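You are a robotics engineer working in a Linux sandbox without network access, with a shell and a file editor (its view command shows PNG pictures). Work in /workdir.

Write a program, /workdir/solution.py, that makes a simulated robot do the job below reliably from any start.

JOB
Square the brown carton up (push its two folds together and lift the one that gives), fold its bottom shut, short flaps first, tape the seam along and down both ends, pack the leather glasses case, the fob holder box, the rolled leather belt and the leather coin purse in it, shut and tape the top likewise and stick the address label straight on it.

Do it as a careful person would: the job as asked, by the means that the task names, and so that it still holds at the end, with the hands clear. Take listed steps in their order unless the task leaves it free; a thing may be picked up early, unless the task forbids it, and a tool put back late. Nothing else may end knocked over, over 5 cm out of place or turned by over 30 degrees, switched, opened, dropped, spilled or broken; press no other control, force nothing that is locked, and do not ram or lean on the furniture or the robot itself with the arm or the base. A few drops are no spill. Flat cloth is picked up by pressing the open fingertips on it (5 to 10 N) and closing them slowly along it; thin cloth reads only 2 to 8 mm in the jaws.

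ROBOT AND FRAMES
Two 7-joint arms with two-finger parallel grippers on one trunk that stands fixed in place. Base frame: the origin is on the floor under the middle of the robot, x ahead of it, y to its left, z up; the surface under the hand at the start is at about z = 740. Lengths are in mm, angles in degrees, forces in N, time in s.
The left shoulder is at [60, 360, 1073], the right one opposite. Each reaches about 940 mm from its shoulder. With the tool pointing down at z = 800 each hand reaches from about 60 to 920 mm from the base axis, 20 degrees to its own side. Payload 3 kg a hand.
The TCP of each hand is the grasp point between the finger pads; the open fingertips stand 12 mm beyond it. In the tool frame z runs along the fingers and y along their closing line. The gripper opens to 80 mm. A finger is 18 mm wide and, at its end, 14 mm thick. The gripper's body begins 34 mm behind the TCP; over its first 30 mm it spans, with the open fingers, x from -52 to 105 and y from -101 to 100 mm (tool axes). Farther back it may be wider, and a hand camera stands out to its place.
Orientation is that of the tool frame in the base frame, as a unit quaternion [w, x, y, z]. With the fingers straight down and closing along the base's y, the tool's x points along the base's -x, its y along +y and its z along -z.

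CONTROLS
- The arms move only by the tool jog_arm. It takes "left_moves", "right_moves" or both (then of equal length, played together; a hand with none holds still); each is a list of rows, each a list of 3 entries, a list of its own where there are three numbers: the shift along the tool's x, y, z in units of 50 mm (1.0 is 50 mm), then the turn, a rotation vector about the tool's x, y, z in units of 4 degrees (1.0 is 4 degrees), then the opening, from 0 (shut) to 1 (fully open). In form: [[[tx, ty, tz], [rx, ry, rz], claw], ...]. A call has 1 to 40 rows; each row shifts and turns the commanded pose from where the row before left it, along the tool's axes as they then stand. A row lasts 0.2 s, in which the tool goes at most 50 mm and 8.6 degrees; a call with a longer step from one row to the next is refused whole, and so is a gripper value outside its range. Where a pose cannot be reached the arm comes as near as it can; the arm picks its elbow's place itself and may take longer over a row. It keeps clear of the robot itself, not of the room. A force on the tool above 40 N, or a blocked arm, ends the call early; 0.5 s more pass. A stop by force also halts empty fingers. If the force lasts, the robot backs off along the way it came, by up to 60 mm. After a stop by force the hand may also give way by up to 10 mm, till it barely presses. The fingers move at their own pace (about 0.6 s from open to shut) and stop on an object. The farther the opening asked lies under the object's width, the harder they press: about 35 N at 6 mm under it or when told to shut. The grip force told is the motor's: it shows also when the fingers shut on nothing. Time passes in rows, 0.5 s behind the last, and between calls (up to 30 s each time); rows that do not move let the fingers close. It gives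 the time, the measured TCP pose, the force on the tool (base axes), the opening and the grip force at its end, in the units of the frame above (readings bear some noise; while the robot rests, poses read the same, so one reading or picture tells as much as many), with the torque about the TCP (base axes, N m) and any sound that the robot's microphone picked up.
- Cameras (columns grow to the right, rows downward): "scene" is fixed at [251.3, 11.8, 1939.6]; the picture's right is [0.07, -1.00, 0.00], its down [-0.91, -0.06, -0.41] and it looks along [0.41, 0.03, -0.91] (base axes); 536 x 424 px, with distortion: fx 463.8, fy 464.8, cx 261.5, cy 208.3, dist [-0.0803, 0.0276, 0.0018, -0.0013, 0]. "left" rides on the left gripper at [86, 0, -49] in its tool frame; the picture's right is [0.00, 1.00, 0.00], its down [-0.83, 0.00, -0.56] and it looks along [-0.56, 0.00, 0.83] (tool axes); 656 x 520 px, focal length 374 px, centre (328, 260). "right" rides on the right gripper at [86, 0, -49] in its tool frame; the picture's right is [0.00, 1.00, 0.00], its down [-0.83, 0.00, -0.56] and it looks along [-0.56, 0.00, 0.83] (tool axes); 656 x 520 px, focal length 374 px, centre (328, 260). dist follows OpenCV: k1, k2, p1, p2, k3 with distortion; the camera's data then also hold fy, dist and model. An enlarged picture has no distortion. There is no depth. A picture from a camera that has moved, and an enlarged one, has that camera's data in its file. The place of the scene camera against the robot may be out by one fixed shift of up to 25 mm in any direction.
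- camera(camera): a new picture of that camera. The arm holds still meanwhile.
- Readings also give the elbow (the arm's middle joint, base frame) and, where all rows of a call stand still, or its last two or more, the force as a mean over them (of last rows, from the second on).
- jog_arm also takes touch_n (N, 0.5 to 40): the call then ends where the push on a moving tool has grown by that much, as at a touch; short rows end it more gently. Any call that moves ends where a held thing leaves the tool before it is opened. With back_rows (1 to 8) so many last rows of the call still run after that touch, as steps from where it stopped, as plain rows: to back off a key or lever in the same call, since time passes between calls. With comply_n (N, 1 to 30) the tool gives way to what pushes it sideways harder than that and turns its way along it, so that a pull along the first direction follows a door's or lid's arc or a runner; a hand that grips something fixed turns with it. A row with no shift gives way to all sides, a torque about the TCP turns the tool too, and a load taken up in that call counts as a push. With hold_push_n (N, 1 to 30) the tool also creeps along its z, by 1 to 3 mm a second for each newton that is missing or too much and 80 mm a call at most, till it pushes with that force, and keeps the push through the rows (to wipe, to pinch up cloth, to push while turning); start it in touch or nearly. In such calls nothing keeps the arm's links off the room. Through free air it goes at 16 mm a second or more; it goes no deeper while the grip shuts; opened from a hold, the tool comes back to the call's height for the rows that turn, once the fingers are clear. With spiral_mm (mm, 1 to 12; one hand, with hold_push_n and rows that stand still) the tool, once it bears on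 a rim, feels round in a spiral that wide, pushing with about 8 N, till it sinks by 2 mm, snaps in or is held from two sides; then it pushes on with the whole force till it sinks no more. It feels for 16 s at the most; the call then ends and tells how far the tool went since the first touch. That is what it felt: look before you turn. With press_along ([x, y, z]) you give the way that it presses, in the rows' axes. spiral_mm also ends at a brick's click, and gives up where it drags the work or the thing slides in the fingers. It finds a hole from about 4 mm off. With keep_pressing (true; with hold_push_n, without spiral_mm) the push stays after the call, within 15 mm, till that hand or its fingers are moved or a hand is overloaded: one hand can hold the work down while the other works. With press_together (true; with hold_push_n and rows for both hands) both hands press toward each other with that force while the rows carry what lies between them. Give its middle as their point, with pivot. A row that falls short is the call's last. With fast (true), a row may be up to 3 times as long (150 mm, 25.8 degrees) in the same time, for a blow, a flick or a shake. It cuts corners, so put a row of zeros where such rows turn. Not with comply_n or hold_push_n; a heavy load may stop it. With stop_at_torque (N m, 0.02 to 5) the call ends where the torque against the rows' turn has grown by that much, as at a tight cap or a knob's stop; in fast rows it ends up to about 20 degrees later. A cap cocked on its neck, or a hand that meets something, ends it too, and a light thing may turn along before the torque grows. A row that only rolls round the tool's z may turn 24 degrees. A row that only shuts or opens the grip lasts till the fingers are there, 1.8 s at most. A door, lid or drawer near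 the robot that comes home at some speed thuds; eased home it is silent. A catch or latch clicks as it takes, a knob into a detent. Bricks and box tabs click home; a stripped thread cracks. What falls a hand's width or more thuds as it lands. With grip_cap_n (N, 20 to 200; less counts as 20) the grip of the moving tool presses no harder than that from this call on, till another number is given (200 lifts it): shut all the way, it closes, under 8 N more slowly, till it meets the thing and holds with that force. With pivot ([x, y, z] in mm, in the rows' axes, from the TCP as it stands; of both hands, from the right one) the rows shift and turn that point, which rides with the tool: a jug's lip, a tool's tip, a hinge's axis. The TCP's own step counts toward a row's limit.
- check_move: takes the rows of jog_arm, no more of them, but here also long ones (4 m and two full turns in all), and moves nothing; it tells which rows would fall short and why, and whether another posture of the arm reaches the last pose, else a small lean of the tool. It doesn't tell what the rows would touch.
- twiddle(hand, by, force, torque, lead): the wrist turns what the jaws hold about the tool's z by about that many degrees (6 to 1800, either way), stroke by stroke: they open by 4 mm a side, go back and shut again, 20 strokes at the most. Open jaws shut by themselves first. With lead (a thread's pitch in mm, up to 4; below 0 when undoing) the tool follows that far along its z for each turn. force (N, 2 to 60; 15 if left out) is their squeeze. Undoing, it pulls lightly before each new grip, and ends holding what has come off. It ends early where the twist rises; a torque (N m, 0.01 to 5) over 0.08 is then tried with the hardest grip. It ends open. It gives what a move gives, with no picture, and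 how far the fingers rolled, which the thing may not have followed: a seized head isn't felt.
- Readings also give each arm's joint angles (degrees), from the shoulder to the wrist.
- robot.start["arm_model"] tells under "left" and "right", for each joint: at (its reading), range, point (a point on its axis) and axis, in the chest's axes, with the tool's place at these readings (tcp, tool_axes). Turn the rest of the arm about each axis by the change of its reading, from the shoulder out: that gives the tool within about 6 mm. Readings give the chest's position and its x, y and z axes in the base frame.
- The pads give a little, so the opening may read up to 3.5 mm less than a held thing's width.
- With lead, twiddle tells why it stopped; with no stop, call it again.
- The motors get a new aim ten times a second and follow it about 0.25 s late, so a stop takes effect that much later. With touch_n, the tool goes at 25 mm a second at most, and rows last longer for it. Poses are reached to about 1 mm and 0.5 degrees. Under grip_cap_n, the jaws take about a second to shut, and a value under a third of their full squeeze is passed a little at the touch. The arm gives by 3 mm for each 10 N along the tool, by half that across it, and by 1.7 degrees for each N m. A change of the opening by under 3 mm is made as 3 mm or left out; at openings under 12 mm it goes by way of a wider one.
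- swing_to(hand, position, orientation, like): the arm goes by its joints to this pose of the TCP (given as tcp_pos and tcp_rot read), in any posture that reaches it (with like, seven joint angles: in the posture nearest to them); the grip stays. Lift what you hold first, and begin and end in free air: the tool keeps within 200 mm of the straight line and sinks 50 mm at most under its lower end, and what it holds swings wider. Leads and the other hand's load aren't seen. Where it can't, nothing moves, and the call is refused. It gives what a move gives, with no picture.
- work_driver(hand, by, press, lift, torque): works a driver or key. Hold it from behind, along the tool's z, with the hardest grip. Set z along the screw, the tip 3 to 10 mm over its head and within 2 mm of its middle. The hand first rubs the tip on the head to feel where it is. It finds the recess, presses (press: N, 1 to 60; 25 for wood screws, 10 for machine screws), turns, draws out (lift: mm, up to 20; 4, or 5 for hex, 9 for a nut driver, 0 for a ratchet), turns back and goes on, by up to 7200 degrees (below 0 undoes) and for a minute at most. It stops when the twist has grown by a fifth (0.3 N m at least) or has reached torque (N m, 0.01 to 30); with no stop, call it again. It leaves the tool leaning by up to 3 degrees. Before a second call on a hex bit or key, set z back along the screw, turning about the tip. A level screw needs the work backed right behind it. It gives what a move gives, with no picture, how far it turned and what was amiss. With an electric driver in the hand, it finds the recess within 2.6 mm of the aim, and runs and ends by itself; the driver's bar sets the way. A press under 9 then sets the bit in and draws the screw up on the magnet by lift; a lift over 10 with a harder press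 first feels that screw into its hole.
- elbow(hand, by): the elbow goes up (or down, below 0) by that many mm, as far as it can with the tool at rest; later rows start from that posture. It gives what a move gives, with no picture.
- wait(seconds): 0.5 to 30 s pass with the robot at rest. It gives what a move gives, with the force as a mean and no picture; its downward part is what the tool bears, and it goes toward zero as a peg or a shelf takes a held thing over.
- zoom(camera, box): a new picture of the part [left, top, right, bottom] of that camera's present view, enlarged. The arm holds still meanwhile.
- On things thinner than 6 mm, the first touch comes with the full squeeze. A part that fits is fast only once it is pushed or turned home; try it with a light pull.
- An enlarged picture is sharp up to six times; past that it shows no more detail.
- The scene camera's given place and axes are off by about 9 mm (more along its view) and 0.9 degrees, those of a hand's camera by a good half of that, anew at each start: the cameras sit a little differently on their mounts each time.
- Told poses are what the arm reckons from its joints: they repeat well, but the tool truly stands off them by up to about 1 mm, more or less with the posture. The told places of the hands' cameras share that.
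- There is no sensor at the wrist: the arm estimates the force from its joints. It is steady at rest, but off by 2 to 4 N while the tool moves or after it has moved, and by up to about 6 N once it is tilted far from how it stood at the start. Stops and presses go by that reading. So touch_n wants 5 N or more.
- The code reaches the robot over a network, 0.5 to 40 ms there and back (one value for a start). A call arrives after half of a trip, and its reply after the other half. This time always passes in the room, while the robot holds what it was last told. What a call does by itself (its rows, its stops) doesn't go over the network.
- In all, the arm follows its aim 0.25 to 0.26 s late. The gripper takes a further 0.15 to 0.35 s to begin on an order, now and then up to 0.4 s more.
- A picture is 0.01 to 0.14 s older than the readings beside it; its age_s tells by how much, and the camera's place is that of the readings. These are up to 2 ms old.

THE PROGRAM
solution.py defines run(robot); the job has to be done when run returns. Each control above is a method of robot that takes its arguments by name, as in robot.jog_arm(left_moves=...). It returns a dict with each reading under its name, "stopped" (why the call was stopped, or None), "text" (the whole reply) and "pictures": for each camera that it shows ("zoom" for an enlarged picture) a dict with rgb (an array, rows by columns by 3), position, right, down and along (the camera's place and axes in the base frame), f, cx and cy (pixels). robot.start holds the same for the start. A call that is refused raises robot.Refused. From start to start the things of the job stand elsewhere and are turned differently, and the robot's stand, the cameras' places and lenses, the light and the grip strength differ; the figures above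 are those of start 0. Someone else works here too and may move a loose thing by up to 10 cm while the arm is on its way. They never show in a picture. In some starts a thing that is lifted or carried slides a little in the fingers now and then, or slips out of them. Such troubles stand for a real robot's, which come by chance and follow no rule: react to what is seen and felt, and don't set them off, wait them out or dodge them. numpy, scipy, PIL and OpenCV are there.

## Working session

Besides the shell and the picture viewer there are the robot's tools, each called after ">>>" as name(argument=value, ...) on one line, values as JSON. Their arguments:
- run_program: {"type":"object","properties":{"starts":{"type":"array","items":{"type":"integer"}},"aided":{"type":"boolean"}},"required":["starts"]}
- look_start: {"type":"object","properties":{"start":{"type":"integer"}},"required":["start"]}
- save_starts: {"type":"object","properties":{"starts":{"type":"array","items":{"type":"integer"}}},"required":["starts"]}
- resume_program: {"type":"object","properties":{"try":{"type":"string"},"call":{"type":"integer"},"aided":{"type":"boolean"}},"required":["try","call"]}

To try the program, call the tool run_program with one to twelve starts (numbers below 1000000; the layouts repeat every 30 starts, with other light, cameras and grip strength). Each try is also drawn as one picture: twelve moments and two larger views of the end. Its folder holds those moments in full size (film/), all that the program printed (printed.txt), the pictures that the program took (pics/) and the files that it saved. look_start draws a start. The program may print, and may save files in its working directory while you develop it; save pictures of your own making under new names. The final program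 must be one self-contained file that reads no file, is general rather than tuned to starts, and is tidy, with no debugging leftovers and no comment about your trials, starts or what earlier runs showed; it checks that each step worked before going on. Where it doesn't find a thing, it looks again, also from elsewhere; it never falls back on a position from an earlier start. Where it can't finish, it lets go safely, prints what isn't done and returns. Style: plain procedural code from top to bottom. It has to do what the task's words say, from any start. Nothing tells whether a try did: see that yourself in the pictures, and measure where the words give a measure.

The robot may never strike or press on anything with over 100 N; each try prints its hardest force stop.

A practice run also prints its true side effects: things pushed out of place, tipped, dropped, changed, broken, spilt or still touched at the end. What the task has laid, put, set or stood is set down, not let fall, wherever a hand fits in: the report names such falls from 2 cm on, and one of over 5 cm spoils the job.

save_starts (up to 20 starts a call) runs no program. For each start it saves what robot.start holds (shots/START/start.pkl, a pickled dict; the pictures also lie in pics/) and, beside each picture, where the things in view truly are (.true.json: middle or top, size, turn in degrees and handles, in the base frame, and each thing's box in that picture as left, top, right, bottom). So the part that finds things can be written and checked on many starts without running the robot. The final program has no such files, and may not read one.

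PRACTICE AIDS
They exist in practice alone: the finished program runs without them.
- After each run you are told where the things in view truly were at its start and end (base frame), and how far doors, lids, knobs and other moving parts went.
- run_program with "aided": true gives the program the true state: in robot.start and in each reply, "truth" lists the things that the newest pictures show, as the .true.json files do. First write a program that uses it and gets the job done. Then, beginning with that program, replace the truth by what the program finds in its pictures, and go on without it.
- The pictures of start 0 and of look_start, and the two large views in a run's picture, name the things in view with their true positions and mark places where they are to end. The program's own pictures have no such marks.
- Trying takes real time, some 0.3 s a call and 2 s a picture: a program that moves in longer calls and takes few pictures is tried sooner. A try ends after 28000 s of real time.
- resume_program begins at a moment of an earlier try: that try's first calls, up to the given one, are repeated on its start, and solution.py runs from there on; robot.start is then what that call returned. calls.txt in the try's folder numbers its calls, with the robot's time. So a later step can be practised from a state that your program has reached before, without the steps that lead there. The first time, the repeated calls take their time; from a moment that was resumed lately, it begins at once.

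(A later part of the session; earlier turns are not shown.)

```bash
cd /workdir; cat src/2_cameras.py src/3_shapes.py src/4_vision.py
```

```text
# ---------------------------------------------------------------- cameras

def corrected(picture, fix):
    """The picture with its camera's place and axes set right by a shift and a turn in its mount."""
    mount = picture.mount
    return SimpleNamespace(**{**vars(picture), 'place': picture.told_place + mount @ fix[:3],
                              'axes': turn(mount @ fix[3:], 1) @ picture.told_axes})


def take(hand):
    """A picture of a hand's camera; it knows which of its parts the hands hide."""
    data = command('camera', camera=hand)['pictures'][hand]
    picture = SimpleNamespace(
        camera=hand, rgb=np.asarray(data['rgb'], np.uint8), f=data['f'], centre=vec(data['cx'], data['cy']),
        told_place=vec(*data['position']), mount=pose(hand)[1],
        told_axes=np.column_stack([unit(vec(*data[axis])) for axis in ('right', 'down', 'along')]),
        hands=[solid for other in SIDE for solid in hand_shape(other)[3 if other == hand else 0:]])
    return corrected(picture, bot.fix[hand])


def look_pose(target, yaw, distance, lean=0):
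    """Pose from which a hand camera, facing the heading yaw, has a point well clear of the fingers."""
    rotation = turn(heading(yaw - 90), lean) @ down(yaw)
    return target - rotation @ (vec(86, 0, -49) + distance * vec(-0.46, 0, 0.89)), rotation


def project(picture, points):
    seen = (points - picture.place) @ picture.axes
    return picture.centre + picture.f * seen[..., :2] / np.maximum(seen[..., 2:], 1)


def rays(picture, pixels):
    flat = (pixels - picture.centre) / picture.f
    return unit(np.concatenate([flat, np.ones_like(flat[..., :1])], -1) @ picture.axes.T)


def features(picture):
    grey = cv2.cvtColor(picture.rgb, cv2.COLOR_RGB2GRAY)
    grey = cv2.normalize(cv2.GaussianBlur(grey, (0, 0), 0.7), None, 0, 255, cv2.NORM_MINMAX)
    points, marks = cv2.SIFT_create(1500, contrastThreshold=0.015, enable_precise_upscale=True
                                    ).detectAndCompute(grey, None)
    return np.array([point.pt for point in points]), marks


def ray_gaps(a, b, pixels_a, pixels_b):
    """How far the rays of matched pixels miss each other (in pixels), and where they come closest."""
    u, v, base = rays(a, pixels_a), rays(b, pixels_b), b.place - a.place
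    normal = np.cross(u, v)
    size = np.linalg.norm(normal, axis=1) + 1e-9
    range_a = np.sum(np.cross(base, v) * normal, 1) / size ** 2
    range_b = np.sum(np.cross(base, u) * normal, 1) / size ** 2
    gaps = normal @ base / size / np.hypot(range_a / a.f, range_b / b.f)
    return gaps, a.place + u * range_a[:, None]


def fit_cameras(pictures):
    """Find the hand cameras' mounting errors, so that the rays of features seen twice meet."""
    found, pairs = [features(picture) for picture in pictures], []
    for i, j in combinations(range(len(pictures)), 2):
        if np.linalg.norm(pictures[i].place - pictures[j].place) < 60:
            continue
        matches = [best for best, second in cv2.BFMatcher().knnMatch(found[i][1], found[j][1], k=2)
                   if best.distance < 0.75 * second.distance]
        if len(matches) < 5:
            continue
        a, b = found[i][0][[m.queryIdx for m in matches]], found[j][0][[m.trainIdx for m in matches]]
        gaps, points = ray_gaps(pictures[i], pictures[j], a, b)
        keep = (abs(gaps) < 35) & (abs(points - vec(800, 0, 850)) < vec(400, 650, 220)).all(1)
        if keep.sum() >= 5:
            pairs.append((i, j, a[keep], b[keep]))
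    spread = np.repeat([5, 0.5, 5, 0.5], 3)

    def misses(fixes):
        fix = dict(zip(SIDE, fixes.reshape(2, 6)))
        views = [corrected(picture, fix[picture.camera]) for picture in pictures]
        return np.concatenate([ray_gaps(views[i], views[j], a, b)[0] for i, j, a, b in pairs]
                              + [0.5 * fixes / spread])

    fixes = np.zeros(12)
    for scale in (10, 3, 1):
        fixes = least_squares(misses, fixes, loss='cauchy', f_scale=scale, x_scale=spread, max_nfev=25).x
    bot.fix = dict(zip(SIDE, fixes.reshape(2, 6)))
    return np.sum(abs(misses(fixes)) < 1)


def calibrate_cameras():
    """Look at the table's things from several sides with each hand."""
    pictures = []
    for hand, side in SIDE.items():
        ready(hand)
    for hand, side in SIDE.items():
        for x, y, z, yaw, lean in ((660, 370, 980, 0, 0), (700, 370, 1000, 0, -25), (720, 420, 980, -75, 0),
                                   (720, 120, 1000, -20, 10), (700, 60, 1020, 10, -15), (720, 260, 980, 65, 0)):
            rotation = turn(heading(side * yaw - 90), lean) @ down(side * yaw)
            go(hand, (vec(x, side * y, z), rotation), rest=1)
            pictures.append(take(hand))
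        ready(hand)
    if fit_cameras(pictures) < 100:
        raise Failed('the cameras could not be matched to each other')
    return [corrected(picture, bot.fix[picture.camera]) for picture in pictures]


# ---------------------------------------------------------------- shapes
# A shape is a list of convex solids, each given by its corners.

LONG, WIDE, FLAP, CARD = 200.0, 140.0, 70.0, 3.5    # the carton's walls, flaps and thickness
LONG_HINGE, SHORT_HINGE = 48.0, 44.0                # the flaps' hinges from the walls' middle
UPRIGHT, BOTTOM_UP = TABLE + 50, TABLE + 119        # the height of the walls' middle
LID = 50.0                                          # a shut end's face above it
CORNERS = np.array([[i, j, k] for i in (-1, 1) for j in (-1, 1) for k in (0, 1)], float)


def block(length, width, low, high, x=0, y=0):
    return CORNERS * vec(length / 2, width / 2, high - low) + vec(x, y, low)


def drum(radius, low, high, x=0, y=0):
    return np.array([heading(angle) * radius + vec(x, y, z) for angle in range(0, 360, 20) for z in (low, high)])


def placed(shape, x, y, yaw):
    rotation = turn(Z, yaw).T
    return [solid @ rotation + vec(x, y, 0) for solid in shape]


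def tube(angle, upper, lower):
    """The carton about its middle, axis up and long walls along x, its walls meeting at an angle.

    upper and lower are each end's flaps (right, far, left, near), in degrees folded inward."""
    across = heading(angle)
    sides = [(-across * WIDE / 2, X, LONG), (X * LONG / 2, across, WIDE),
             (across * WIDE / 2, -X, LONG), (-X * LONG / 2, -across, WIDE)]
    shape = []
    for k, (middle, along, size) in enumerate(sides):
        out, hinge = vec(along[1], -along[0], 0), SHORT_HINGE if k % 2 else LONG_HINGE
        shape.append(middle - hinge * Z + CORNERS @ [along * size / 2, out * CARD / 2, 2 * hinge * Z]
                     + out * CARD / 2)
        for way, fold in (Z, upper[k]), (-Z, lower[k]):
            reach, face = way * cos(fold) - out * sin(fold), out * cos(fold) + way * sin(fold)
            shape.append(middle + way * hinge + face * CARD / 2
                         + CORNERS @ [along * (size / 2 - 2), face * CARD / 2, reach * FLAP])
    return shape


def standing(level, x, y, yaw, angle, *flaps):
    """The carton on end: bottom up on its open top flaps, or upright on its shut bottom."""
    shape = tube(angle, flaps, [0 if level == BOTTOM_UP else 90] * 4)
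    return placed([solid + level * Z for solid in shape], x, y, yaw)


def lying(x, y, yaw, angle):
    """The carton on the long wall with its middle at (x, y), axis toward yaw, opened to the right."""
    axes = np.array([-Y, Z, -X])
    middle = heading(angle) * WIDE / 2 @ axes + (TABLE + CARD) * Z
    return placed([solid @ axes + middle for solid in tube(angle, [0] * 4, [0] * 4)], x, y, yaw)


def rounded(length, width, height, radius):
    bulges = [radius * (heading(a) * cos(b) + Z * sin(b)) for a in (0, 45, 90) for b in (0, 45, 90)]
    halves = [vec(length, width, height) / 2 - radius + bulge for bulge in bulges]
    return [np.vstack([block(2 * x, 2 * y, height / 2 - z, height / 2 + z) for x, y, z in halves])]


BOARD_TOP = TABLE + 6
LABEL_TOP = TABLE + 75
HUB = vec(35.3, 9.1, 29)        # the gun's hub and roller, from its middle
ROLLER = vec(142, -51, 0)
GUN_LEVEL = TABLE + 29


def thing(name, colour, shape, level, top, size=None, period=180):
    return SimpleNamespace(name=name, colour=colour, shape=shape, level=level, top=top, size=size,
                           period=period, at=None, home=None)


BOARD = thing('order board', 'not green', [block(290, 200, 0, 6)], TABLE, 6)
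HANDLE = np.vstack([block(130, 22.3, -9, 9, -87.3, -17.3), block(124, 14.3, -14, 14, -87.3, -17.3)])
GUN = thing('tape gun', 'red', [drum(36.7, 28, 29, *HUB[:2]), HANDLE], GUN_LEVEL, 22, period=360)
LABEL = thing('address label', 'white', [block(114, 76, 0, 0)], LABEL_TOP, 0)
CASE = thing('glasses case', 'red', rounded(146, 53, 29, 14), BOARD_TOP, 24, (145, 52, 30))
FOB_BOX = thing('fob holder box', 'blue', [block(84, 51, 0, 24), block(88, 55, 24, 34)], BOARD_TOP, 26, (88, 55, 34))
BELT = thing('belt', 'dark brown', [drum(27.5, 23, 28)], BOARD_TOP, 27, (58, 58, 28), period=10)
PURSE = thing('coin purse', 'tan', rounded(78, 55, 22, 10), BOARD_TOP, 16, (78, 54, 22))


def shape_at(item, x, y, yaw):
    return placed([solid + item.level * Z for solid in item.shape], x, y, yaw)


def hand_shape(hand):
    """A hand with its fingers and wrist, a little oversize, where it is now."""
    place, rotation = pose(hand)
    half = opening(hand) / 2
    parts = [block(70, 215, -110, -30), block(50, 40, -90, -40, 88), drum(55, -260, -100)]
    for side in 1, -1:
        parts += [np.vstack([block(24, 20, 0, 15, 0, side * (half + 7)),
                             block(28, 32, -34, -15, 0, side * (half + 15))])]
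    return [solid @ rotation.T + place for solid in parts]


# ---------------------------------------------------------------- finding things

def cover(picture, shape):
    """The pixels that a shape covers."""
    mask = np.zeros(picture.rgb.shape[:2], np.uint8)
    for solid in shape:
        pixels = np.clip(project(picture, solid), -4000, 4000)
        cv2.fillConvexPoly(mask, cv2.convexHull(np.int32(pixels * 16)), 1, shift=4)
    return mask


def tints(picture):
    """Each pixel's redness, blueness and lightness (log ratios) against the green table's."""
    logs = np.log(cv2.GaussianBlur(picture.rgb.astype(np.float32), (0, 0), 1.0) + 4)
    red, blue, light = logs[..., 0] - logs[..., 1], logs[..., 2] - logs[..., 1], logs[..., 1]
    green = (red + blue < -0.2) & (red < 0.02) & (blue < 0) & (light > 3.6)
    if green.mean() > 0.1 or picture.camera not in bot.green:
        bot.green[picture.camera] = [np.median(layer[green]) for layer in (red, blue, light)]
    return [layer - table for layer, table in zip((red, blue, light), bot.green[picture.camera])]


def evidence(picture, colour, hidden=()):
    """How much each pixel speaks for (up to 1) or against (down to -1) a colour; 0 where it is hidden."""
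    red, blue, light = tints(picture)
    if colour == 'brown':
        grey = np.clip((red - 0.08) / 0.06, 0, 1)
        score = np.clip((red - blue - 0.31) / 0.12, 0.6 * grey - 1, 1)
        score[(red > 0.8) | (red + blue < -0.15)] = -0.4
    elif colour == 'not green':
        score = (np.maximum(red, blue) - 0.17) / 0.08
    elif colour == 'red':
        score = np.minimum(red - 0.7, red + blue - 0.45) / 0.12
    elif colour == 'blue':
        score = np.minimum(blue - red - 0.05, blue - 0.15) / 0.1
    elif colour == 'dark brown':
        score = np.minimum(np.minimum(red + blue - 0.34, 0.75 - red), red - blue + 0.1) / 0.06
    elif colour == 'white':
        score = np.minimum(light - 0.1, 2 * (0.35 - red + blue)) / 0.15
    else:
        tan = cv2.GaussianBlur(red + 0.35 * blue, (0, 0), 1.5)
        wood = (red - blue > 0.35) & (red < 0.6) & (cover(picture, shape_at(BOARD, *BOARD.at)) > 0)
        tan -= np.median(tan[wood]) if wood.sum() > 500 else 0.26
        score = np.minimum(np.minimum(tan - 0.032, 0.13 - tan) / 0.02, (light + 0.25) / 0.1)
    return np.float32(np.clip(score, -1, 1) * (1 - cover(picture, [*picture.hands, *hidden])))


def agreement(views, shape):
    """The evidence inside a shape's outlines, less that just outside them; near 2 for a perfect match."""
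    inside, outside = [], []
    for picture, score in views:
        mask = cover(picture, shape)
        reach = int(max(6, 5 * picture.f / max(80, np.linalg.norm(shape[0].mean(0) - picture.place))))
        rim = cv2.dilate(mask, np.ones((2 * reach + 1,) * 2)) - mask
        core = cv2.erode(mask, np.ones((2 * reach + 1,) * 2))
        inside.append(score[(mask > core) & (score != 0)])
        outside.append(score[(rim > 0) & (score != 0)])
    inside, outside = np.concatenate(inside), np.concatenate(outside)
    return inside.mean() - outside.mean() if min(len(inside), len(outside)) > 200 else 0.0


def mismatch(views, shape):
    """The evidence against a shape, summed over the pixels that it covers."""
    masks = [cover(picture, shape) for picture, _ in views]
    return -sum(cv2.mean(score, mask)[0] * cv2.countNonZero(mask) for (_, score), mask in zip(views, masks))


def refine(views, model, values, steps):
    """Adjust the values that have a step, till the model's shape covers the most evidence."""
    values, steps = vec(*values), vec(*steps)
    free = np.eye(len(values))[steps > 0] * steps

    def cost(change):
        return mismatch(views, model(*(values + change @ free)))

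    best = np.zeros(len(free))
    for size in 1, -0.4, 0.15:
        simplex = best + np.vstack([0 * best, size * np.eye(len(best))])
        best = minimize(cost, best, method='Nelder-Mead', options={
            'initial_simplex': simplex, 'xatol': 0.02, 'fatol': 1e9, 'maxfev': 80 * len(best)}).x
    return values + best @ free


def search(views, model, level, yaws, region):
    """The place and yaw in a region (x from, to, y from, to) at which a model's plan fits best."""
    cell, reach = 3.0, 75
    xs, ys = (np.arange(low, high + cell, cell) for low, high in (region[:2], region[2:]))
    grid = np.stack(np.meshgrid(xs[0] + cell * np.arange(-reach, len(xs) + reach),
                                ys[0] + cell * np.arange(-reach, len(ys) + reach), [level]), -1)[:, :, 0]
    plan = sum(cv2.remap(cv2.blur(score, (3, 3)), np.float32(project(picture, grid)), None, cv2.INTER_LINEAR)
               for picture, score in views)
    best = -np.inf, None
    for yaw in yaws:
        mask = np.zeros((2 * reach + 1,) * 2, np.uint8)
        for solid in model(0, 0, yaw):
            cv2.fillConvexPoly(mask, cv2.convexHull(np.int32(np.round(solid[:, :2] / cell) + reach)), 1)
        rim = cv2.dilate(mask, np.ones((7, 7))) - mask
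        scores = cv2.matchTemplate(plan, np.float32(mask / mask.sum() - 0.6 * rim / rim.sum()), cv2.TM_CCORR)
        _, top, _, (i, j) = cv2.minMaxLoc(scores)
        if top > best[0]:
            best = top, (xs[i], ys[j], yaw)
    return best[1]


def locate(item, pictures, region, hidden=()):
    """A thing's place and yaw from pictures, and how well its shape agrees with them."""
    views = [(picture, evidence(picture, item.colour, hidden)) for picture in pictures]

    def model(x, y, yaw):
        return shape_at(item, x, y, yaw)

    rough = search(views, model, item.level + item.top, range(-90, item.period - 90, 10), region)
    x, y, yaw = refine(views, model, rough, (5, 5, 5 * (item.period > 10)))
    return vec(x, y, wrap(yaw, item.period)), agreement(views, model(x, y, yaw))
```

```bash
cd /workdir; cat src/5_erect.py; cat dev/x4.py dev/x3.py
```

```text
# ---------------------------------------------------------------- looking at the carton

WORKPLACE = vec(648, -35, 0)        # where the carton stands, seam along x, while it is shut and taped


def withdraw():
    """Lift both hands clear of the work, then take each to its own side and open it."""
    paths = {}
    for hand, side in SIDE.items():
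        (x, y, z), rotation = bot.aim[hand]
        z = max(z, CLEAR)
        paths[hand] = [(vec(x, y, z), rotation), (vec(min(x, 660), side * max(side * y, 240), z), rotation, 1)]
    move(**paths)


def carton_views(target, yaw=65):
    """Both hands look at the carton from their own sides."""
    withdraw()
    for hand, side in SIDE.items():
        swing(hand, look_pose(target, -side * yaw, 420), [20, 10, 0, 100, 0, 70, 20 - yaw])
    hidden = placed([block(296, 206, TABLE, TABLE + 40)], *BOARD.at)
    hidden += placed([drum(58, TABLE, TABLE + 60, *HUB[:2]), block(310, 60, TABLE, TABLE + 55, 0, -30)], *GUN.at)
    return [(picture, evidence(picture, 'brown', hidden)) for picture in map(take, SIDE)]


def find_lying(angle):
    """Place, yaw and opening angle of the carton where it lies."""
    for target, yaw in (vec(680, 0, 790), 65), (vec(700, 0, 830), 35):
        views = carton_views(target, yaw)
        fits = []
        for guess in {2, angle}:
            rough = search(views, lambda *at: lying(*at, guess), TABLE + WIDE * sin(guess) * 0.6 + 8,
                           range(-60, 61, 10), (540, 900, -100, 260))
            values = refine(views, lying, (*rough, guess), (8, 8, 4, 3))
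            fits.append((agreement(views, lying(*values)), values))
        bot.quality, values = max(fits, key=lambda fit: fit[0])
        if bot.quality > 1.0:
            return values
    raise Failed('the lying carton was not found')


def find_standing(level, guess):
    """Place, yaw, wall angle and upper flaps of the standing carton, starting from a guess at them."""
    def model(*values):
        return standing(level, *values)

    for yaw in 65, 35:
        views = carton_views(vec(*guess[:2], level), yaw)
        for ways in [(0, 0)], [(x, y) for x in (-70, 0, 70) for y in (-70, 0, 70)]:
            fits = []
            for way in ways:
                values = vec(guess[0] + way[0], guess[1] + way[1], *guess[2:])
                values = refine(views, model, values, (20, 20, 10, 8, 0, 0, 0, 0))
                fits.append((agreement(views, model(*values)), values))
            values = max(fits, key=lambda fit: fit[0])[1]
            for flap in np.eye(8)[[4, 6, 5, 7]]:
                values = min((values + flap * (fold - values @ flap) for fold in (values @ flap, -60, -30, 0, 30, 60, 90)),
                             key=lambda other: round(mismatch(views, model(*other)) / 150))
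            values = refine(views, model, values, (4, 4, 2, 2, 8, 8, 8, 8))
            values[4:] = np.minimum(values[4:], 90)
            bot.quality = agreement(views, model(*values))
            if bot.quality > 1.1:
                values[2] = wrap(values[2], 180)
                return values
    raise Failed('the standing carton was not found')


# ---------------------------------------------------------------- squaring the carton up

def slide_flat(at, goal):
    """Press a fingertip of each hand on the flat carton and take it to a goal (x, y, yaw)."""
    def fingers(part, height):
        x, y, yaw = at + (goal - at) * part
        return {hand: (*by_tip(vec(x, y, TABLE + height + thick) + across * heading(yaw + 90),
                               down(-SIDE[hand] * 90)), 0)
                for hand, across, thick in ((LEFT, 82, 8), (RIGHT, -105, 12))}

    move(**fingers(0, 60))
    move(**fingers(0, 7), step=12)
    move(**fingers(0, -5), step=2, rest=1)
    move(**in_step(fingers(part, -5) for part in np.linspace(0.2, 1, 5)), step=12)
    move(**fingers(1, 60), step=20)


def in_step(moments):
    """Each hand's list of waypoints from a series of moments that name both hands."""
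    moments = list(moments)
    return {hand: [moment[hand] for moment in moments] for hand in moments[0]}


def push_folds(x, y, yaw, height):
    """Push the flat carton's folds together and lift the right one, met at a height, so that the tube opens."""
    ahead, left = heading(yaw), heading(yaw + 90)

    def fingers(angle, slide, press, lift=0):
        fixed = vec(x, y, TABLE + lift) - 12 * ahead + (LONG / 2 - slide) * left
        giving = fixed - (LONG + WIDE * cos(angle)) * left + (height + WIDE * (sin(angle) - sin(2))) * Z
        lean = np.interp(angle, [55, 78], [8, 18])
        return {LEFT: (*by_tip(fixed - press * left + (1.5 + 18 * sin(lean)) * Z,
                               turn(ahead, -lean) @ down(yaw - 90), x=-9), 0),
                RIGHT: (*by_tip(giving + press * left, turn(ahead, 8) @ down(yaw + 90), x=-9), 0)}

    def arc(*angles):
        return in_step(fingers(angle, np.interp(angle, [10, 60], [0, 125]), np.interp(angle, [8, 12, 30], [8, 4, 1]))
                       for angle in angles)

    def squeeze():
        return (lag(LEFT) - lag(RIGHT)) @ left

    move(**fingers(2, 0, -10, 40))
    move(**fingers(2, 0, -10, 14), step=10)
    move(**in_step([fingers(2, 0, -10), fingers(2, 0, -4)]), step=2)
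    move(**arc(2), step=1)
    move(**arc(3, 5, 8), step=3)
    if squeeze() > 6:
        move(**arc(12, 17, 22, 26, 31), step=6, sweep=2)
        if squeeze() < 9:
            move(**arc(*np.linspace(36, 78, 10)), step=6, sweep=2)
            move(**in_step(fingers(angle, np.interp(angle, [36, 60], [45, 125]), 0) for angle in range(72, 35, -6)), step=8)
        else:
            move(**arc(26, 17, 8, 3), step=6)
    move(shifted(LEFT, 12 * left), shifted(RIGHT, -35 * left), step=6)


def open_carton():
    """Bring the flat carton between the board and the tape gun, and open it where it lies."""
    goal = vec(612, min(shape_at(BOARD, *BOARD.at)[0][:, 1].min() - 36, 200) - LONG / 2, 0)
    angle, heights = 2, cycle((8.4, 7.3, 9.5))
    for _ in range(12):
        values = find_lying(angle)
        if values[3] > 16:
            return values
        if (abs(values[:3] - goal) > (10, 6, 3)).any():
            slide_flat(values[:3], goal)
        else:
            push_folds(*values[:3], next(heights))
            angle = 32
    raise Failed('the carton did not open')


def stand_up(x, y, yaw, angle):
    """Pinch the upper bottom flap and tip the carton onto its far end. Gives where it should then be."""
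    height = WIDE * sin(angle) + 1.5 * CARD
    hinge = vec(x, y, TABLE + height) - LONG_HINGE * heading(yaw) - WIDE / 2 * cos(angle) * heading(yaw + 90)
    goal = vec(WORKPLACE[0] + height / 2, 0, 0)

    def holding(tilt, part, lift, back=0):
        course = yaw * (1 - part)
        along = heading(course) * cos(tilt) - Z * sin(tilt)
        place = (hinge + (goal - hinge) * part) * vec(1, 1, 0)
        place[2] = TABLE + (2 * LONG_HINGE + FLAP) * sin(tilt) + height * cos(tilt) + lift
        return place - along * (FLAP - 15 + back), tool(along, np.cross(heading(course + 90), along))

    bend = 10
    bend_lift = hinge[2] - holding(bend, 0, 0)[0][2] + (FLAP - 15) * sin(bend)
    ready(LEFT)
    swing(RIGHT, holding(bend, 0, bend_lift + 130, 70), [54, 27, -6, 137, -126, 63, 78])
    go(RIGHT, (*holding(bend, 0, bend_lift - 5, 50), 0.55))
    go(RIGHT, holding(bend, 0, bend_lift - 3), step=12)
    grip(RIGHT, 0)
    if not 1 < opening(RIGHT) < 8:
        raise Failed('the flap was missed')
    go(RIGHT, [holding(tilt, part, lift) for tilt, part, lift in
               ((12, 0, 8), (25, 0.1, 12), (40, 0.3, 12), (55, 0.5, 12), (70, 0.75, 12), (90, 1, 14))], step=15, sweep=4)
    go(RIGHT, holding(90, 1, -2), step=5, rest=2)
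    grip(RIGHT, 0.4)
    go(RIGHT, shifted(RIGHT, 60 * Z), step=15)
    return vec(WORKPLACE[0], 0, -90, angle, 0, 0, 0, 0)


def squeeze_standing(x, y, yaw, angle):
    """Push the standing carton's two folds together, far beyond square, and hold them till the creases take."""
    course = wrap(yaw + angle / 2 + 90, 180) - 90       # along the folds' bisector, to the right

    def fingers(now, part, gap, lift=0):
        middle = vec(x, y, 0) + (vec(WORKPLACE[0], 0, 0) - vec(x, y, 0)) * part + (BOTTOM_UP + 16 + lift) * Z
        way = course + (-90 - course) * part
        diagonal = LONG * heading(way - now / 2) + WIDE * heading(way + now / 2)
        moment = {}
        for hand, side in SIDE.items():
            along = side * heading(way) * cos(10) - Z * sin(10)
            point = middle - side * (diagonal / 2 + (2 + gap) * heading(way))
            moment[hand] = (*by_tip(point, tool(along, np.cross(along, Z)), x=9), 0)
        return moment

    for hand in SIDE:
        ready(hand)
        swing(hand, fingers(angle, 0, 60, 170)[hand], SIDEWAYS)
    move(**fingers(angle, 0, 25))
    move(**fingers(angle, 0, 0), step=8)
    move(**in_step(fingers(now, min(1, (now - angle) / 30), 0) for now in np.linspace(angle, 135, 16)[1:]), step=4)
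    command('wait', seconds=30)
    move(**in_step(fingers(now, 1, 0) for now in np.linspace(135, 80, 9)), step=6)
    move(**fingers(80, 1, 40), step=15)
    return vec(WORKPLACE[0], 0, -138, 96, 0, 0, 0, 0)


SIDEWAYS = [5, 42, -5, 104, 88, 82, 33]


def align(values, level):
    """Pinch both long flaps and set the open carton square at the workplace, its seam along x."""
    goal = vec(*WORKPLACE, 91.5 if level == BOTTOM_UP else values[3], *values[4:])

    def pinch(at, height):
        x, y, yaw, angle = at[:4]
        offset = heading(yaw + angle) * WIDE / 2 + heading(yaw + 90) * CARD / 2 + heading(yaw) * 55
        return {hand: (vec(x, y, level + LONG_HINGE + FLAP - 18 + height) + side * offset, down(yaw), 0.5)
                for hand, side in SIDE.items()}

    def shut(moment):
        return {hand: (*goal[:2], 0) for hand, goal in moment.items()}

    withdraw()
    move(**pinch(values, 70))
    move(**pinch(values, 0), step=15)
    move(**shut(pinch(values, 0)), rest=3)
    if not all(1 < opening(hand) < 8 for hand in SIDE):
        raise Failed('a flap was missed')
    move(**in_step([shut(pinch(values + (goal - values) * part, 3)) for part in np.linspace(0, 1, 9)]
                   + [shut(pinch(goal, -1))]), step=10, sweep=4, rest=1)
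    move(**pinch(goal, -1), rest=2)
    move(**pinch(goal, 70), step=20)
    return goal


def set_square(values, level):
    """Align the open carton till it stands square at the workplace."""
    for _ in range(4):
        if (abs(values[:4] - (*WORKPLACE, 90.5)) < (8, 10, 4, 2.5)).all():
            return values
        values = find_standing(level, align(values, level))
    raise Failed('the carton did not stay square')


def square_carton(values):
    """Crease the standing tube so that it springs back to square."""
    values = find_standing(BOTTOM_UP, values)
    for _ in range(3):
        if values[3] < 95:
            values = find_standing(BOTTOM_UP, squeeze_standing(*values[:4]))
    return set_square(values, BOTTOM_UP)


def survey():
    pictures = calibrate_cameras()
    for item, hand, region in (BOARD, LEFT, (600, 860, 200, 480)), (GUN, RIGHT, (560, 900, -480, -100)):
        item.at, quality = locate(item, [picture for picture in pictures if picture.camera == hand], region)
        if quality < 0.8:
            raise Failed(f'the {item.name} was not found')


def main():
    survey(); keep()
    v=stand_up(*open_carton())
    v=square_carton(v)
    v=shut_end(v,BOTTOM_UP); log('STAGE shut',D.n)
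    v=tape_end(v,BOTTOM_UP); log('STAGE taped',D.n)
    withdraw(); ready(LEFT)
    v=find_standing(UPRIGHT,turn_over(v))
    v=spread_flaps(v,-122); log('STAGE spread',D.n)
    pack(v); peek('2packed',rad=200); log('STAGE packed',D.n)
    v=stand_flaps(find_standing(UPRIGHT,v))
    v=shut_end(v,UPRIGHT); log('STAGE shut',D.n)
    v=tape_end(v,UPRIGHT); log('STAGE taped',D.n)
    withdraw(); ready(LEFT)
    peel_label(); stick_label(v); log('STAGE labelled',labelled(v)); peek('4end',rad=150)
def main():
    restore('100_start0')
    v=find_standing(BOTTOM_UP,vec(648,-35,0,91,0,0,0,0))
    fold_short_flaps(v,BOTTOM_UP)
    stepwise(2)
    fold_long_flaps(v,BOTTOM_UP)
    stepwise(False)
    find_standing(BOTTOM_UP, vec(*v[:4], 40, 87, 40, 87))
```

```bash
cd /workdir; cat src/7_pack.py src/8_label.py; cat src/hook.py
```

```text
# ---------------------------------------------------------------- turning the carton over and packing it

def turn_over(values):
    """Hold the long walls between the open fingertips of both hands and roll the carton upright."""
    start = vec(*values[:3])
    between, goal = vec(WORKPLACE[0], -3, 0), vec(*WORKPLACE)

    def hands(at, height, gap, roll=0, lean=14):
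        middle, seam, left = carton_axes(at)
        moment = {}
        for hand, side in SIDE.items():
            rotation = turn(seam, side * lean) @ turn(left, roll) @ tool(-side * left, side * seam)
            point = middle + height * Z + side * (WIDE / 2 + CARD + gap + 9 * sin(lean)) * left
            moment[hand] = (*by_tip(point, rotation), 1)
        return moment

    low, squeeze = BOTTOM_UP - 20, -7
    ready(RIGHT)
    swing(LEFT, hands(start, 960, 60)[LEFT], [-3, 55, 15, 80, 52, 75, -130])
    swing(RIGHT, hands(start, 960, 60)[RIGHT], [1, 36, 19, 115, 105, 43, -150])
    move(**hands(start, 888, 15))
    move(**in_step([hands(start, 888, squeeze), hands(start, 896, squeeze), hands(between, 896, squeeze),
                    hands(between, 888, squeeze), hands(between, 888, 6)]), step=6)
    move(**hands(between, low, 6), step=15)
    move(**hands(between, low, squeeze), step=4, rest=1)
    move(**in_step([hands(between, low + 40, squeeze), hands(between, 925, squeeze, lean=0)]), step=15, sweep=4)
    move(**in_step(hands(between, 925, squeeze, roll, 0) for roll in (60, 120, 180)), sweep=6)
    move(**in_step([hands(goal, 880, squeeze, 180, 0), hands(goal, UPRIGHT + 50, squeeze, 180)]), step=12, sweep=4)
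    move(**hands(goal, UPRIGHT + 19, squeeze, 180), step=5, rest=1)
    move(**hands(goal, UPRIGHT + 19, 12, 180), step=6)
    move(**hands(goal, 980, 40, 180))
    return vec(*goal, 90, 0, 0, 0, 0)


def at_long_flaps(values, inward, up, lean):
    """Poses of both hands' shut fingertips, each at the long flap on its side."""
    middle, seam, left = carton_axes(values)
    moment = {}
    for hand, side in SIDE.items():
        point = middle + side * ((WIDE / 2 - inward) * left - 20 * seam) + (UPRIGHT + LONG_HINGE + up) * Z
        moment[hand] = (*by_tip(point, tool(-Z * cos(lean) - side * left * sin(lean), side * seam)), 0)
    return moment


def spread_flaps(values, most):
    """Bend both long top flaps outward to an angle. Gives the carton's values afterwards."""
    def tips(fold):
        radius = np.interp(-fold, [0, 90, 125], [55, 48, 42])
        return at_long_flaps(values, radius * sin(fold) + 9 * cos(fold), radius * cos(fold) - 4 * sin(fold), 20)

    inside = 22 + FLAP * sin(max(0, values[4], values[6]))
    withdraw()
    move(**at_long_flaps(values, inside, 110, 20))
    move(**at_long_flaps(values, inside, 55, 20), step=12)
    move(**in_step(map(tips, np.linspace(0, most, 6))), step=6)
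    move(**in_step([tips(most / 2), at_long_flaps(values, -15, 130, 20)]), step=15)
    return find_standing(UPRIGHT, vec(*values[:4], most / 2, values[5], most / 2, values[7]))


def raise_flaps(values, most):
    """Bend both spread flaps inward to an angle. Gives the carton's values afterwards."""
    def tips(fold):
        return at_long_flaps(values, 54 * sin(fold) - 11 * cos(fold), 54 * cos(fold) + 8 * sin(fold), 30)

    withdraw()
    move(**in_step([at_long_flaps(values, -92, 100, 30), at_long_flaps(values, -90, 12, 30)]), step=25)
    move(**in_step(map(tips, np.linspace(-70, most, 6))), step=6)
    move(**in_step([tips(-20), at_long_flaps(values, -55, 60, 30), at_long_flaps(values, -55, 130, 30)]), step=12)
    return find_standing(UPRIGHT, vec(*values[:4], -8, values[5], -8, values[7]))


def stand_flaps(values):
    """Make both long flaps rest just outside upright, where the short ones pass between them."""
    most = 20
    for _ in range(6):
        folds = values[[4, 6]]
        if folds.max() > -1:
            values, most = spread_flaps(values, -55), most - 10
        elif folds.min() < -15:
            values = raise_flaps(values, most)
            most += max(0, -1.3 * (7 + values[[4, 6]].max()))
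        else:
            return values
    raise Failed('the long flaps did not stay upright')


GRIP_DEPTH = 14             # how far the fingertips reach down an item's sides
CARRY = 945                 # the TCP's height at which a held item clears the spread flaps


def over_item(item, height):
    """The hand's pose with its fingertips at a height over an item's top, closing across its width."""
    yaw = -45 if item.period < 180 else wrap(item.at[2] + 70, 180) - 70
    return by_tip(vec(*item.at[:2], item.level + item.size[2] + height), down(yaw))


def cross_over(goal):
    """Take the left hand between board and carton at carrying height, turning it the way that its wrist allows."""
    (x, y, z), rotation = bot.aim[LEFT]
    yaws = [wrap(bearing(-axes[:, 0]) + 80) - 80 for axes in (rotation, goal[1])]
    between = (vec(x, y, z) + goal[0]) / 2
    go(LEFT, [(vec(x, y, max(z, CARRY - 60)), rotation),
              (vec(min(between[0], 760), max(y, between[1]) - 30, max(between[2], CARRY)), down(np.mean(yaws))), goal],
       step=30, rest=1)


def see_item(item, around, reach, hidden):
    """Take a picture, and place an item that lies within reach of a point. Tells whether it was seen."""
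    x, y = around[:2]
    picture = take(LEFT)
    for _ in range(2):
        at, quality = locate(item, [picture], (x - reach, x + reach, y - reach, y + reach), hidden)
        on_board = abs((at - BOARD.at) * vec(1, 1, 0) @ turn(Z, BOARD.at[2]))[:2] < (145, 100)
        level, item.level = item.level, BOARD_TOP if on_board.all() else TABLE
        if level == item.level:
            break
    if quality > 0.7:
        item.at = at
    return quality > 0.7


def pick_item(item, hidden):
    """Find an item, follow it while the hand comes down, and lift it."""
    for target, yaw in (BOARD.at[:2], 0), ((700, 200), -30), ((740, 450), 20), (BOARD.at[:2], -90):
        cross_over((*look_pose(vec(*target, BOARD_TOP), yaw, 350), 1))
        if see_item(item, target, 220, hidden):
            break
    else:
        raise Failed(f'the {item.name} was not found')
    for height in 90, 20, 20, 20:
        aimed = item.at
        go(LEFT, over_item(item, height), rest=1)
        if not see_item(item, aimed, 110, hidden):
            raise Failed(f'the {item.name} was lost from sight')
        if height == 20 and np.linalg.norm((item.at - aimed)[:2]) < 4:
            break
    if go(LEFT, over_item(item, -GRIP_DEPTH), step=6, touch_n=10):
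        grip(LEFT, 0, grip_cap_n=22)
    if not holds(item):
        grip(LEFT, 1)
        raise Failed(f'the {item.name} was missed')
    go(LEFT, shifted(LEFT, 50 * Z), step=10, rest=1)


def holds(item):
    return bot.claw[LEFT] == 0 and -10 < opening(LEFT) - item.size[1] < 8


def lower_item(item, values, along, floor):
    """Take the held item down into the carton as far as the hand fits, and let go of it there."""
    middle, seam, _ = carton_axes(values)
    rotation = down(values[2] - 180 * (along < 0))      # the camera has room only toward the middle

    def at(height):
        return middle + along * seam + height * Z, rotation

    cross_over(at(CARRY))
    take(LEFT)
    lowest = max(floor + item.size[2] - GRIP_DEPTH + TIP - 1, 805)
    go(LEFT, at(lowest), step=5, touch_n=15)
    if pose(LEFT)[0][2] > lowest + 18:
        raise Failed(f'the {item.name} met something on its way down')
    grip(LEFT, (item.size[1] + 9) / 80)
    back_off(LEFT, (CARRY - lowest) * Z)
    take(LEFT)


def pack(values):
    floor = TABLE + 2 * CARD + 1
    carton = standing(UPRIGHT, *values)
    ready(RIGHT)
    ready(LEFT)
    for item, along, below in (CASE, -7, 0), (FOB_BOX, -45, 30), (BELT, 38, 30), (PURSE, 42, 58):
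        for _ in range(7):
            try:
                if not holds(item):
                    pick_item(item, carton)
                lower_item(item, values, along, floor + below)
                break
            except Failed as trouble:
                retreat(trouble, LEFT)
        else:
            raise Failed(f'the {item.name} could not be packed')
    grip(LEFT, 1, grip_cap_n=200)
# ---------------------------------------------------------------- labelling

FEEDER_PLACES = 600, 950, -580, -280
LABEL_ASIDE = 28            # from the seam to the label's middle


def on_label(at, back=0):
    """The hand's pose on the label's free tab, its pads in a plane through the peel bar."""
    along = heading(at[2])
    rotation = tool(along - Z, along + Z)
    return by_tip(vec(*at[:2], LABEL_TOP + 7) - 33 * along - (5 + back) * rotation[:, 2], rotation)


def see_label(region):
    at, quality = locate(LABEL, [take(RIGHT)], region)
    if quality > 1.0:
        LABEL.at = at
    return quality > 1.0


def peel_label():
    """Pinch the label's tab and draw the label off its feeder."""
    ready(RIGHT)
    for yaw in 0, -35, 35:
        go(RIGHT, look_pose(vec(770, -420, LABEL_TOP), yaw, 300), rest=1)
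        if see_label(FEEDER_PLACES):
            break
    else:
        raise Failed('the label was not found')
    swing(RIGHT, on_label(LABEL.at, 180), [50, 60, -60, 110, 125, 35, -5])      # the elbow away from the wall
    for back in 110, 45, 45, 45:
        aimed = LABEL.at
        go(RIGHT, (*on_label(aimed, back), 0.7), step=25, rest=1)
        if not see_label(FEEDER_PLACES):
            raise Failed('the label was lost from sight')
        if back == 45 and (abs(LABEL.at - aimed) < 2.5).all():
            break
    if not go(RIGHT, on_label(LABEL.at), step=5, touch_n=8):
        raise Failed('the hand touched the feeder')
    grip(RIGHT, 0)
    go(RIGHT, on_label(LABEL.at, 60), step=4)
    go(RIGHT, on_label(LABEL.at, 180), step=15, rest=1)
    take(RIGHT)


def stick_label(values):
    """Lay the label down from its far end, hold it while the fingers leave it, and press it on all over."""
    middle, seam, left = carton_axes(values)
    spot = middle + LABEL_ASIDE * left + (UPRIGHT + LID) * Z

    def laying(along, up, claw=0):
        return spot + (along + 6) * seam + up * Z, tool(seam - Z, seam + Z), claw

    def pressing(along, up, aside=0):
        rotation = turn(left, 15) @ tool(-Z, -left)
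        return (*by_tip(spot + along * seam + aside * left + up * Z, rotation, x=9), 0.35)

    swing(RIGHT, laying(-30, 210), [18, 28, 16, 115, -101, 28, -147])
    go(RIGHT, laying(-10, 120), step=20, rest=2)
    take(RIGHT)
    go(RIGHT, [laying(along, up) for along, up in ((-10, 97), (-15, 87), (-30, 72), (-42, 52), (-50, 30))], step=4, rest=1)
    take(RIGHT)
    swing(LEFT, pressing(45, 200, 200), [10, 10, 1, 115, 0, 50, -170])
    go(LEFT, [pressing(70, 60, 80), pressing(52, 14)], step=25)
    go(LEFT, pressing(48, -7), step=5, rest=1)
    grip(RIGHT, 0.3)
    go(RIGHT, [laying(-70, 30, 0.3), laying(-90, 40, 0.3), laying(-110, 60, 0.3)], step=4)
    take(RIGHT)
    go(RIGHT, [shifted(RIGHT, 20 * Z - 90 * left), shifted(RIGHT, 120 * Z - 260 * left)])
    for along in 23, 0, -23, -46:
        go(LEFT, [pressing(along + 23, 12), pressing(along, 20), pressing(along, -6)], step=8, rest=1)
    go(LEFT, pressing(-46, 60), step=20)


def labelled(values):
    """Look how far the label on the carton's top is turned against the seam."""
    x, y = values[:2]
    withdraw()
    ready(LEFT)
    go(LEFT, look_pose(vec(x, y, UPRIGHT + LID), 0, 260, -10), rest=1)
    LABEL.level = UPRIGHT + LID
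    at, quality = locate(LABEL, [take(LEFT)], (x - 80, x + 80, y - 60, y + 60))
    return quality > 1.0 and abs(at[2] - values[2]) < 4


# ================================================================ development hooks (never in the final build)
import pickle, os, time, sys
from PIL import Image
np.set_printoptions(precision=1, suppress=True, linewidth=170)
D = SimpleNamespace(n=0, truth={}, fresh={}, seen=[], log=None, verbose=False, t0=0)
def log(*a):
    print(*a, file=D.log); D.log.flush()
def note(r):
    if r.get('truth') is not None and r.get('pictures'):
        D.seen = []
        for t in r['truth']:
            n = t['name'].replace('brown carton ', ''); D.truth[n] = D.fresh[n] = t; D.seen.append(n)
_command, _move, _take, _swing = command, move, take, swing
def command(name, **kw):
    D.n += 1
    try: r = _command(name, **kw)
    except Failed as e:
        log('  !', D.n, caller(), str(e)[:200]); raise
    note(r)
    odd = [l[:170] for l in r['text'].split('\n') if 'heard' in l or 'reach' in l or 'stopped' in l]
    odd = [l.replace('the force on the tool changed by as much as was asked', 'touch') for l in odd if l.replace('rip', '').strip('heard: ,') or D.verbose]
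    if r.get('right_elbow') is not None and r['right_elbow'][1] < -455: log('  ! elbow', D.n, r['right_elbow'])
    if odd and name != 'check_move': log('  !', D.n, odd)
    return r
def caller():
    f = sys._getframe(2)
    while f.f_code.co_name in ('go', 'hears', 'grip', 'move', 'ready', 'overhead', 'take', 'swing', 'split') or f.f_code.co_name.startswith('<'): f = f.f_back
    return '%s:%d' % (f.f_code.co_name, f.f_lineno)
def margin(h):
    q = np.array(bot.reading[h + '_joint angles']); lo = np.array([-164, -99, -164, 6, -164, -33, -209]); hi = np.array([164, 99, 164, 174, 164, 179, 119])
    return np.minimum(q - lo, hi - q).min()
def hands(left, right): return {h: p if isinstance(p, list) else [p] for h, p in ((LEFT, left), (RIGHT, right)) if p is not None}
def move(left=None, right=None, **pace):
    who = caller(); paths = hands(left, right)
    try: done = _move(left, right, **pace)
    except Failed:
        log('  FAIL', who, *[np.round(bot.reading[h + '_joint angles']).astype(int) for h in paths], *[pose(h)[0] for h in paths], 'F', *[force(h) for h in paths]); raise
    for h in paths:
        e = pose(h)[0] - bot.aim[h][0]; m = margin(h)
        if D.verbose or np.linalg.norm(e) > 2.5 or m < 4 or not done:
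            log('%d %s %s (%.0f %.0f %.0f) e(%.0f %.0f %.0f) F(%.0f %.0f %.0f) o%.0f' % (D.n, who, h[0], *pose(h)[0], *e, *force(h), opening(h)), np.round(bot.reading[h + '_joint angles']).astype(int) if m < 8 else '')
    return done
def take(camera):
    p = _take(camera)
    pickle.dump(dict(pic=vars(p), who=caller(), truth={n: D.truth[n] for n in D.seen}, fix=bot.fix, reading={k: v for k, v in bot.reading.items() if k not in ('pictures', 'truth', 'arm_model')}), open('p_%03d.pkl' % D.n, 'wb'))
    return p
def joints(): log('  q', *[np.round(bot.reading[h + '_joint angles']).astype(int) for h in SIDE])
def state(tag=''):
    o = []
    for n in D.seen:
        t = D.truth[n]
        if 'now' in t and abs(t['now']) > 1.5 and (n not in ('left wall', 'right wall') or 'back wall' not in D.seen): o.append('%s=%d' % (''.join(w[0] for w in n.split()), t['now']))
        elif n == 'brown carton': o.append('@%d,%d,%d y%s t%s' % (*t['centre'], t.get('yaw'), t.get('tilt')))
    log('  ##', D.n, tag, ' '.join(sorted(o)))
def peek(name, c=(680, 0, 800), rad=260):
    if not hasattr(D, 'scene'): D.scene = (bot.robot.start.get('pictures') or {}).get('scene') or command('camera', camera='scene')['pictures']['scene']
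    q = D.scene; d = vec(*c) - q['position']; u = vec(q['cx'], q['cy']) + q['f'] * vec(d @ q['right'], d @ q['down']) / (d @ q['along']); k = min(211, rad * q['f'] / np.linalg.norm(d)) * vec(1.26, 1)
    u = np.clip(u, k, vec(536, 424) - k); r = command('zoom', camera='scene', box=[int(e) for e in (*(u - k), *(u + k))])
    Image.fromarray(np.uint8(next(iter(r['pictures'].values()))['rgb'])).save('s_%s.png' % name); state(name)
def snap(h, name): Image.fromarray(take(h).rgb).save('s_%s.png' % name)
def keep():
    pickle.dump(dict(fix=bot.fix, green=bot.green, at={t.name: t.at for t in THINGS}), open('state.pkl', 'wb'))
def restore(run):
    import glob
    d = pickle.load(open(glob.glob('/workdir/runs/' + (run if isinstance(run, str) else '%03d_*' % run))[0] + '/state.pkl', 'rb')); bot.fix, bot.green = d['fix'], d['green']
    for t in THINGS: t.at = d['at'][t.name]
THINGS = BOARD, GUN, LABEL, CASE, FOB_BOX, BELT, PURSE
TN = {'order board': 'order board', 'tape gun': 'red tape gun', 'address label': 'address label', 'glasses case': 'leather glasses case', 'fob holder box': 'fob holder box', 'belt': 'rolled leather belt', 'coin purse': 'leather coin purse'}
_locate, _find_lying, _find_standing = locate, find_lying, find_standing
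def locate(item, *a, **k):
    at, q = _locate(item, *a, **k); t = D.truth.get(TN[item.name])
    log('  see', D.n, item.name, at, 'q%.1f' % q, *(['err', vec(*(at[:2] - t['centre'][:2]), wrap(at[2] - t['yaw'] - (90 if item in (BOARD, LABEL) else 0), item.period) * (item is not BELT))] if t else []))
    return at, q
def find_lying(*a, **k):
    v = _find_lying(*a, **k); t = D.truth.get('brown carton'); keep()
    log('  see', D.n, 'lying', v, 'q%.1f' % bot.quality, *(['err', v - vec(*t['centre'][:2], t['yaw'] + 90, 180 - D.truth['back wall']['now'])] if t and 'back wall' in D.truth else []))
    return v
def find_standing(*a, **k):
    D.fresh = {}; v = _find_standing(*a, **k); t = D.fresh; keep(); o = []
    for a, b in (('brown carton', 'back wall'), ('left wall', 'right wall')):
        if a in t and b in t: o = ['err', v[:2] - (vec(*t[a]['centre']) + t[b]['centre'])[:2] / 2]
    if 'brown carton' in t: o += ['yaw %.1f' % wrap(v[2] - t['brown carton']['yaw'], 180)]
    if 'back wall' in t: o += ['ang %.0f' % (180 - t['back wall']['now'])]
    log('  see', D.n, 'standing', np.round(v).astype(int), 'q%.1f' % bot.quality, *o, *['%s=%d' % (''.join(w[0] for w in n.split()[:2]), t[n]['now']) for n in sorted(t) if 'flap' in n and abs(t[n]['now']) > 2])
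    return v
_retreat = retreat
def retreat(trouble, *hands):
    log('RETRY', D.n, str(trouble)[:90]); peek('retry%d' % D.n, rad=400); _retreat(trouble, *hands)
_gun_slid, _taped = gun_slid, taped
def gun_slid(hub):
    d = _gun_slid(hub); log('  slip', D.n, bot.quality); return d
def taped(v, level):
    n = D.n; ok = _taped(v, level); log('  taped', D.n, ok, bot.quality.astype(int))
    import glob
    middle, seam, left = carton_axes(v); tag = 'T' if level == UPRIGHT else 'B'
    for f, e, name in zip(sorted(glob.glob('p_*.pkl'))[-2:], (1, -1), ('far', 'near')):
        rectify(SimpleNamespace(**pickle.load(open(f, 'rb'))['pic']), middle + (level + LID) * Z + e * 103.5 * seam, e * left, -Z, name + tag, k=2)
    return ok
def dev_begin(robot):
    D.log = open('log.txt', 'w'); D.t0 = time.time()
    bot.robot, bot.reading = robot, robot.start; note(robot.start)
    for h in SIDE:
        bot.aim[h] = pose(h); bot.claw[h] = 0 if robot.start[h + '_gripper_force'] > 5 else min(1, opening(h) / 80)
    bot.fix = {c: np.zeros(6) for c in SIDE}
def run(robot):
    dev_begin(robot)
    try: main()
    except Failed as e:
        log('FAILED', e); peek('fail', rad=400)
    log('real s %.0f robot s %.0f calls %d' % (time.time() - D.t0, bot.reading['t'], D.n))
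_move1 = move
def stepwise(on=True):
    """split every move into one call per waypoint, with a log line and truth for each"""
    global move
    def split(left=None, right=None, **pace):
        paths = hands(left, right)
        for k in range(max(map(len, paths.values()))):
            if not _move1(**{h: p[min(k, len(p) - 1)] for h, p in paths.items()}, **pace): return False
            if on == 2: command('camera', camera='scene'); state()
        return True
    move = split if on else _move1; D.verbose = bool(on)
def dry(fn, *a, **k):
    """run a step without moving: collect its waypoints and give them to check_move"""
    global move, take, swing
    saved = move, take, swing, dict(bot.aim), dict(bot.claw); seq = {h: [] for h in SIDE}; who = []
    def rec(left=None, right=None, **pace):
        paths = hands(left, right); n = max(map(len, paths.values()))
        for i in sorted({*range(0, n, max(1, n // 3)), n - 1}):
            for h in SIDE:
                if h in paths: bot.aim[h] = paths[h][min(i, len(paths[h]) - 1)][:2]
                seq[h].append(bot.aim[h])
            who.append(caller())
    move = rec; take = lambda h: None; swing = lambda h, g, j: rec(**{h: g})
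    try: fn(*a, **k)
    finally: move, take, swing, bot.aim, bot.claw = saved
    rows, _ = plan_rows({h: s[:40] for h, s in seq.items()}, 1e4, 1e4)
    r = command('check_move', **{h + '_moves': rows[h] for h in SIDE})
    return r['text'], who
from scipy.optimize import nnls
def gjk(a, b):
    if np.linalg.norm(a.mean(0) - b.mean(0)) > 330: return 200.
    d = (a[:, None] - b[None]).reshape(-1, 3); w, _ = nnls(np.vstack([d.T, 3e3 * np.ones(len(d))]), vec(0, 0, 0, 3e3), maxiter=2000)
    return np.linalg.norm(w @ d / w.sum())
def fine_hand(p, R, claw):
    o = {'slab': np.vstack([block(38, 200, -36, -34), block(52, 204, -85, -60), block(62, 120, -104, -100)]), 'box': block(24, 30, -82, -46, -41), 'cam': block(30, 26, -81, -47, 90), 'arm': block(60, 26, -100, -80, 55), 'wrist': drum(46, -260, -104)[::1]}
    for s in 1, -1: o['f%d' % s] = np.vstack([block(18, 14, 10, 12, 0, s * (claw * 40 + 7)), block(21, 26, -34, -20, 0, s * (claw * 40 + 13))])
    return {k: v @ R.T + p for k, v in o.items()}
def clearance(L, R_):
    a, b = fine_hand(*L), fine_hand(*R_)
    if getattr(D, 'gun', 0):
        for k, v in dict(roll=drum(56, -29, 29, *HUB[:2]), handle=HANDLE, head=block(120, 50, -29, 29, 95, -40)).items(): b[k] = (v - GUN_GRIP[0]) @ GUN_GRIP[1] @ R_[1].T + R_[0]
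    return min((gjk(u, v), i, j) for i, u in a.items() for j, v in b.items())
def offline(fn, *a, **k):
    """run a step on paper: least hand-to-hand clearance of each move"""
    global move, take, swing
    saved = move, take, swing, dict(bot.aim), dict(bot.claw)
    def rec(left=None, right=None, **pace):
        paths = hands(left, right); best = (999,)
        for i in range(max(map(len, paths.values()))):
            old = dict(bot.aim)
            for h in paths:
                g = paths[h][min(i, len(paths[h]) - 1)]; bot.aim[h] = g[:2]; bot.claw[h] = g[2] if len(g) > 2 else bot.claw[h]
            for f in (.25, .5, .75, 1):
                st = [(old[h][0] + f * (bot.aim[h][0] - old[h][0]), old[h][1] @ turn(turn_between(old[h][1], bot.aim[h][1]), f), bot.claw[h]) for h in SIDE]
                best = min(best, (*clearance(*st), i + f))
        if best[0] < 40: print('%s gap %.0f L.%s R.%s at %.2f' % (caller(), *best))
        return True
    move = rec; take = lambda h: None; swing = lambda h, g, j: rec(**{h: g})
    try: fn(*a, **k)
    finally: move, take, swing, bot.aim, bot.claw = saved
def rectify(p, origin, u, v, name, size=(160, 130), k=3):
    g = origin + np.stack(np.meshgrid(np.arange(-size[0] / 2, size[0] / 2, 1 / k), np.arange(-15, size[1] - 15, 1 / k)), -1) @ np.array([u, v])
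    im = cv2.remap(p.rgb, np.float32(project(p, g)), None, cv2.INTER_CUBIC)
    for d in range(0, size[1] - 15, 10): cv2.line(im, (0, (d + 15) * k), (30 if d % 50 else 70, (d + 15) * k), (0, 255, 255), 1)
    Image.fromarray(im).save('s_%s.png' % name)
```

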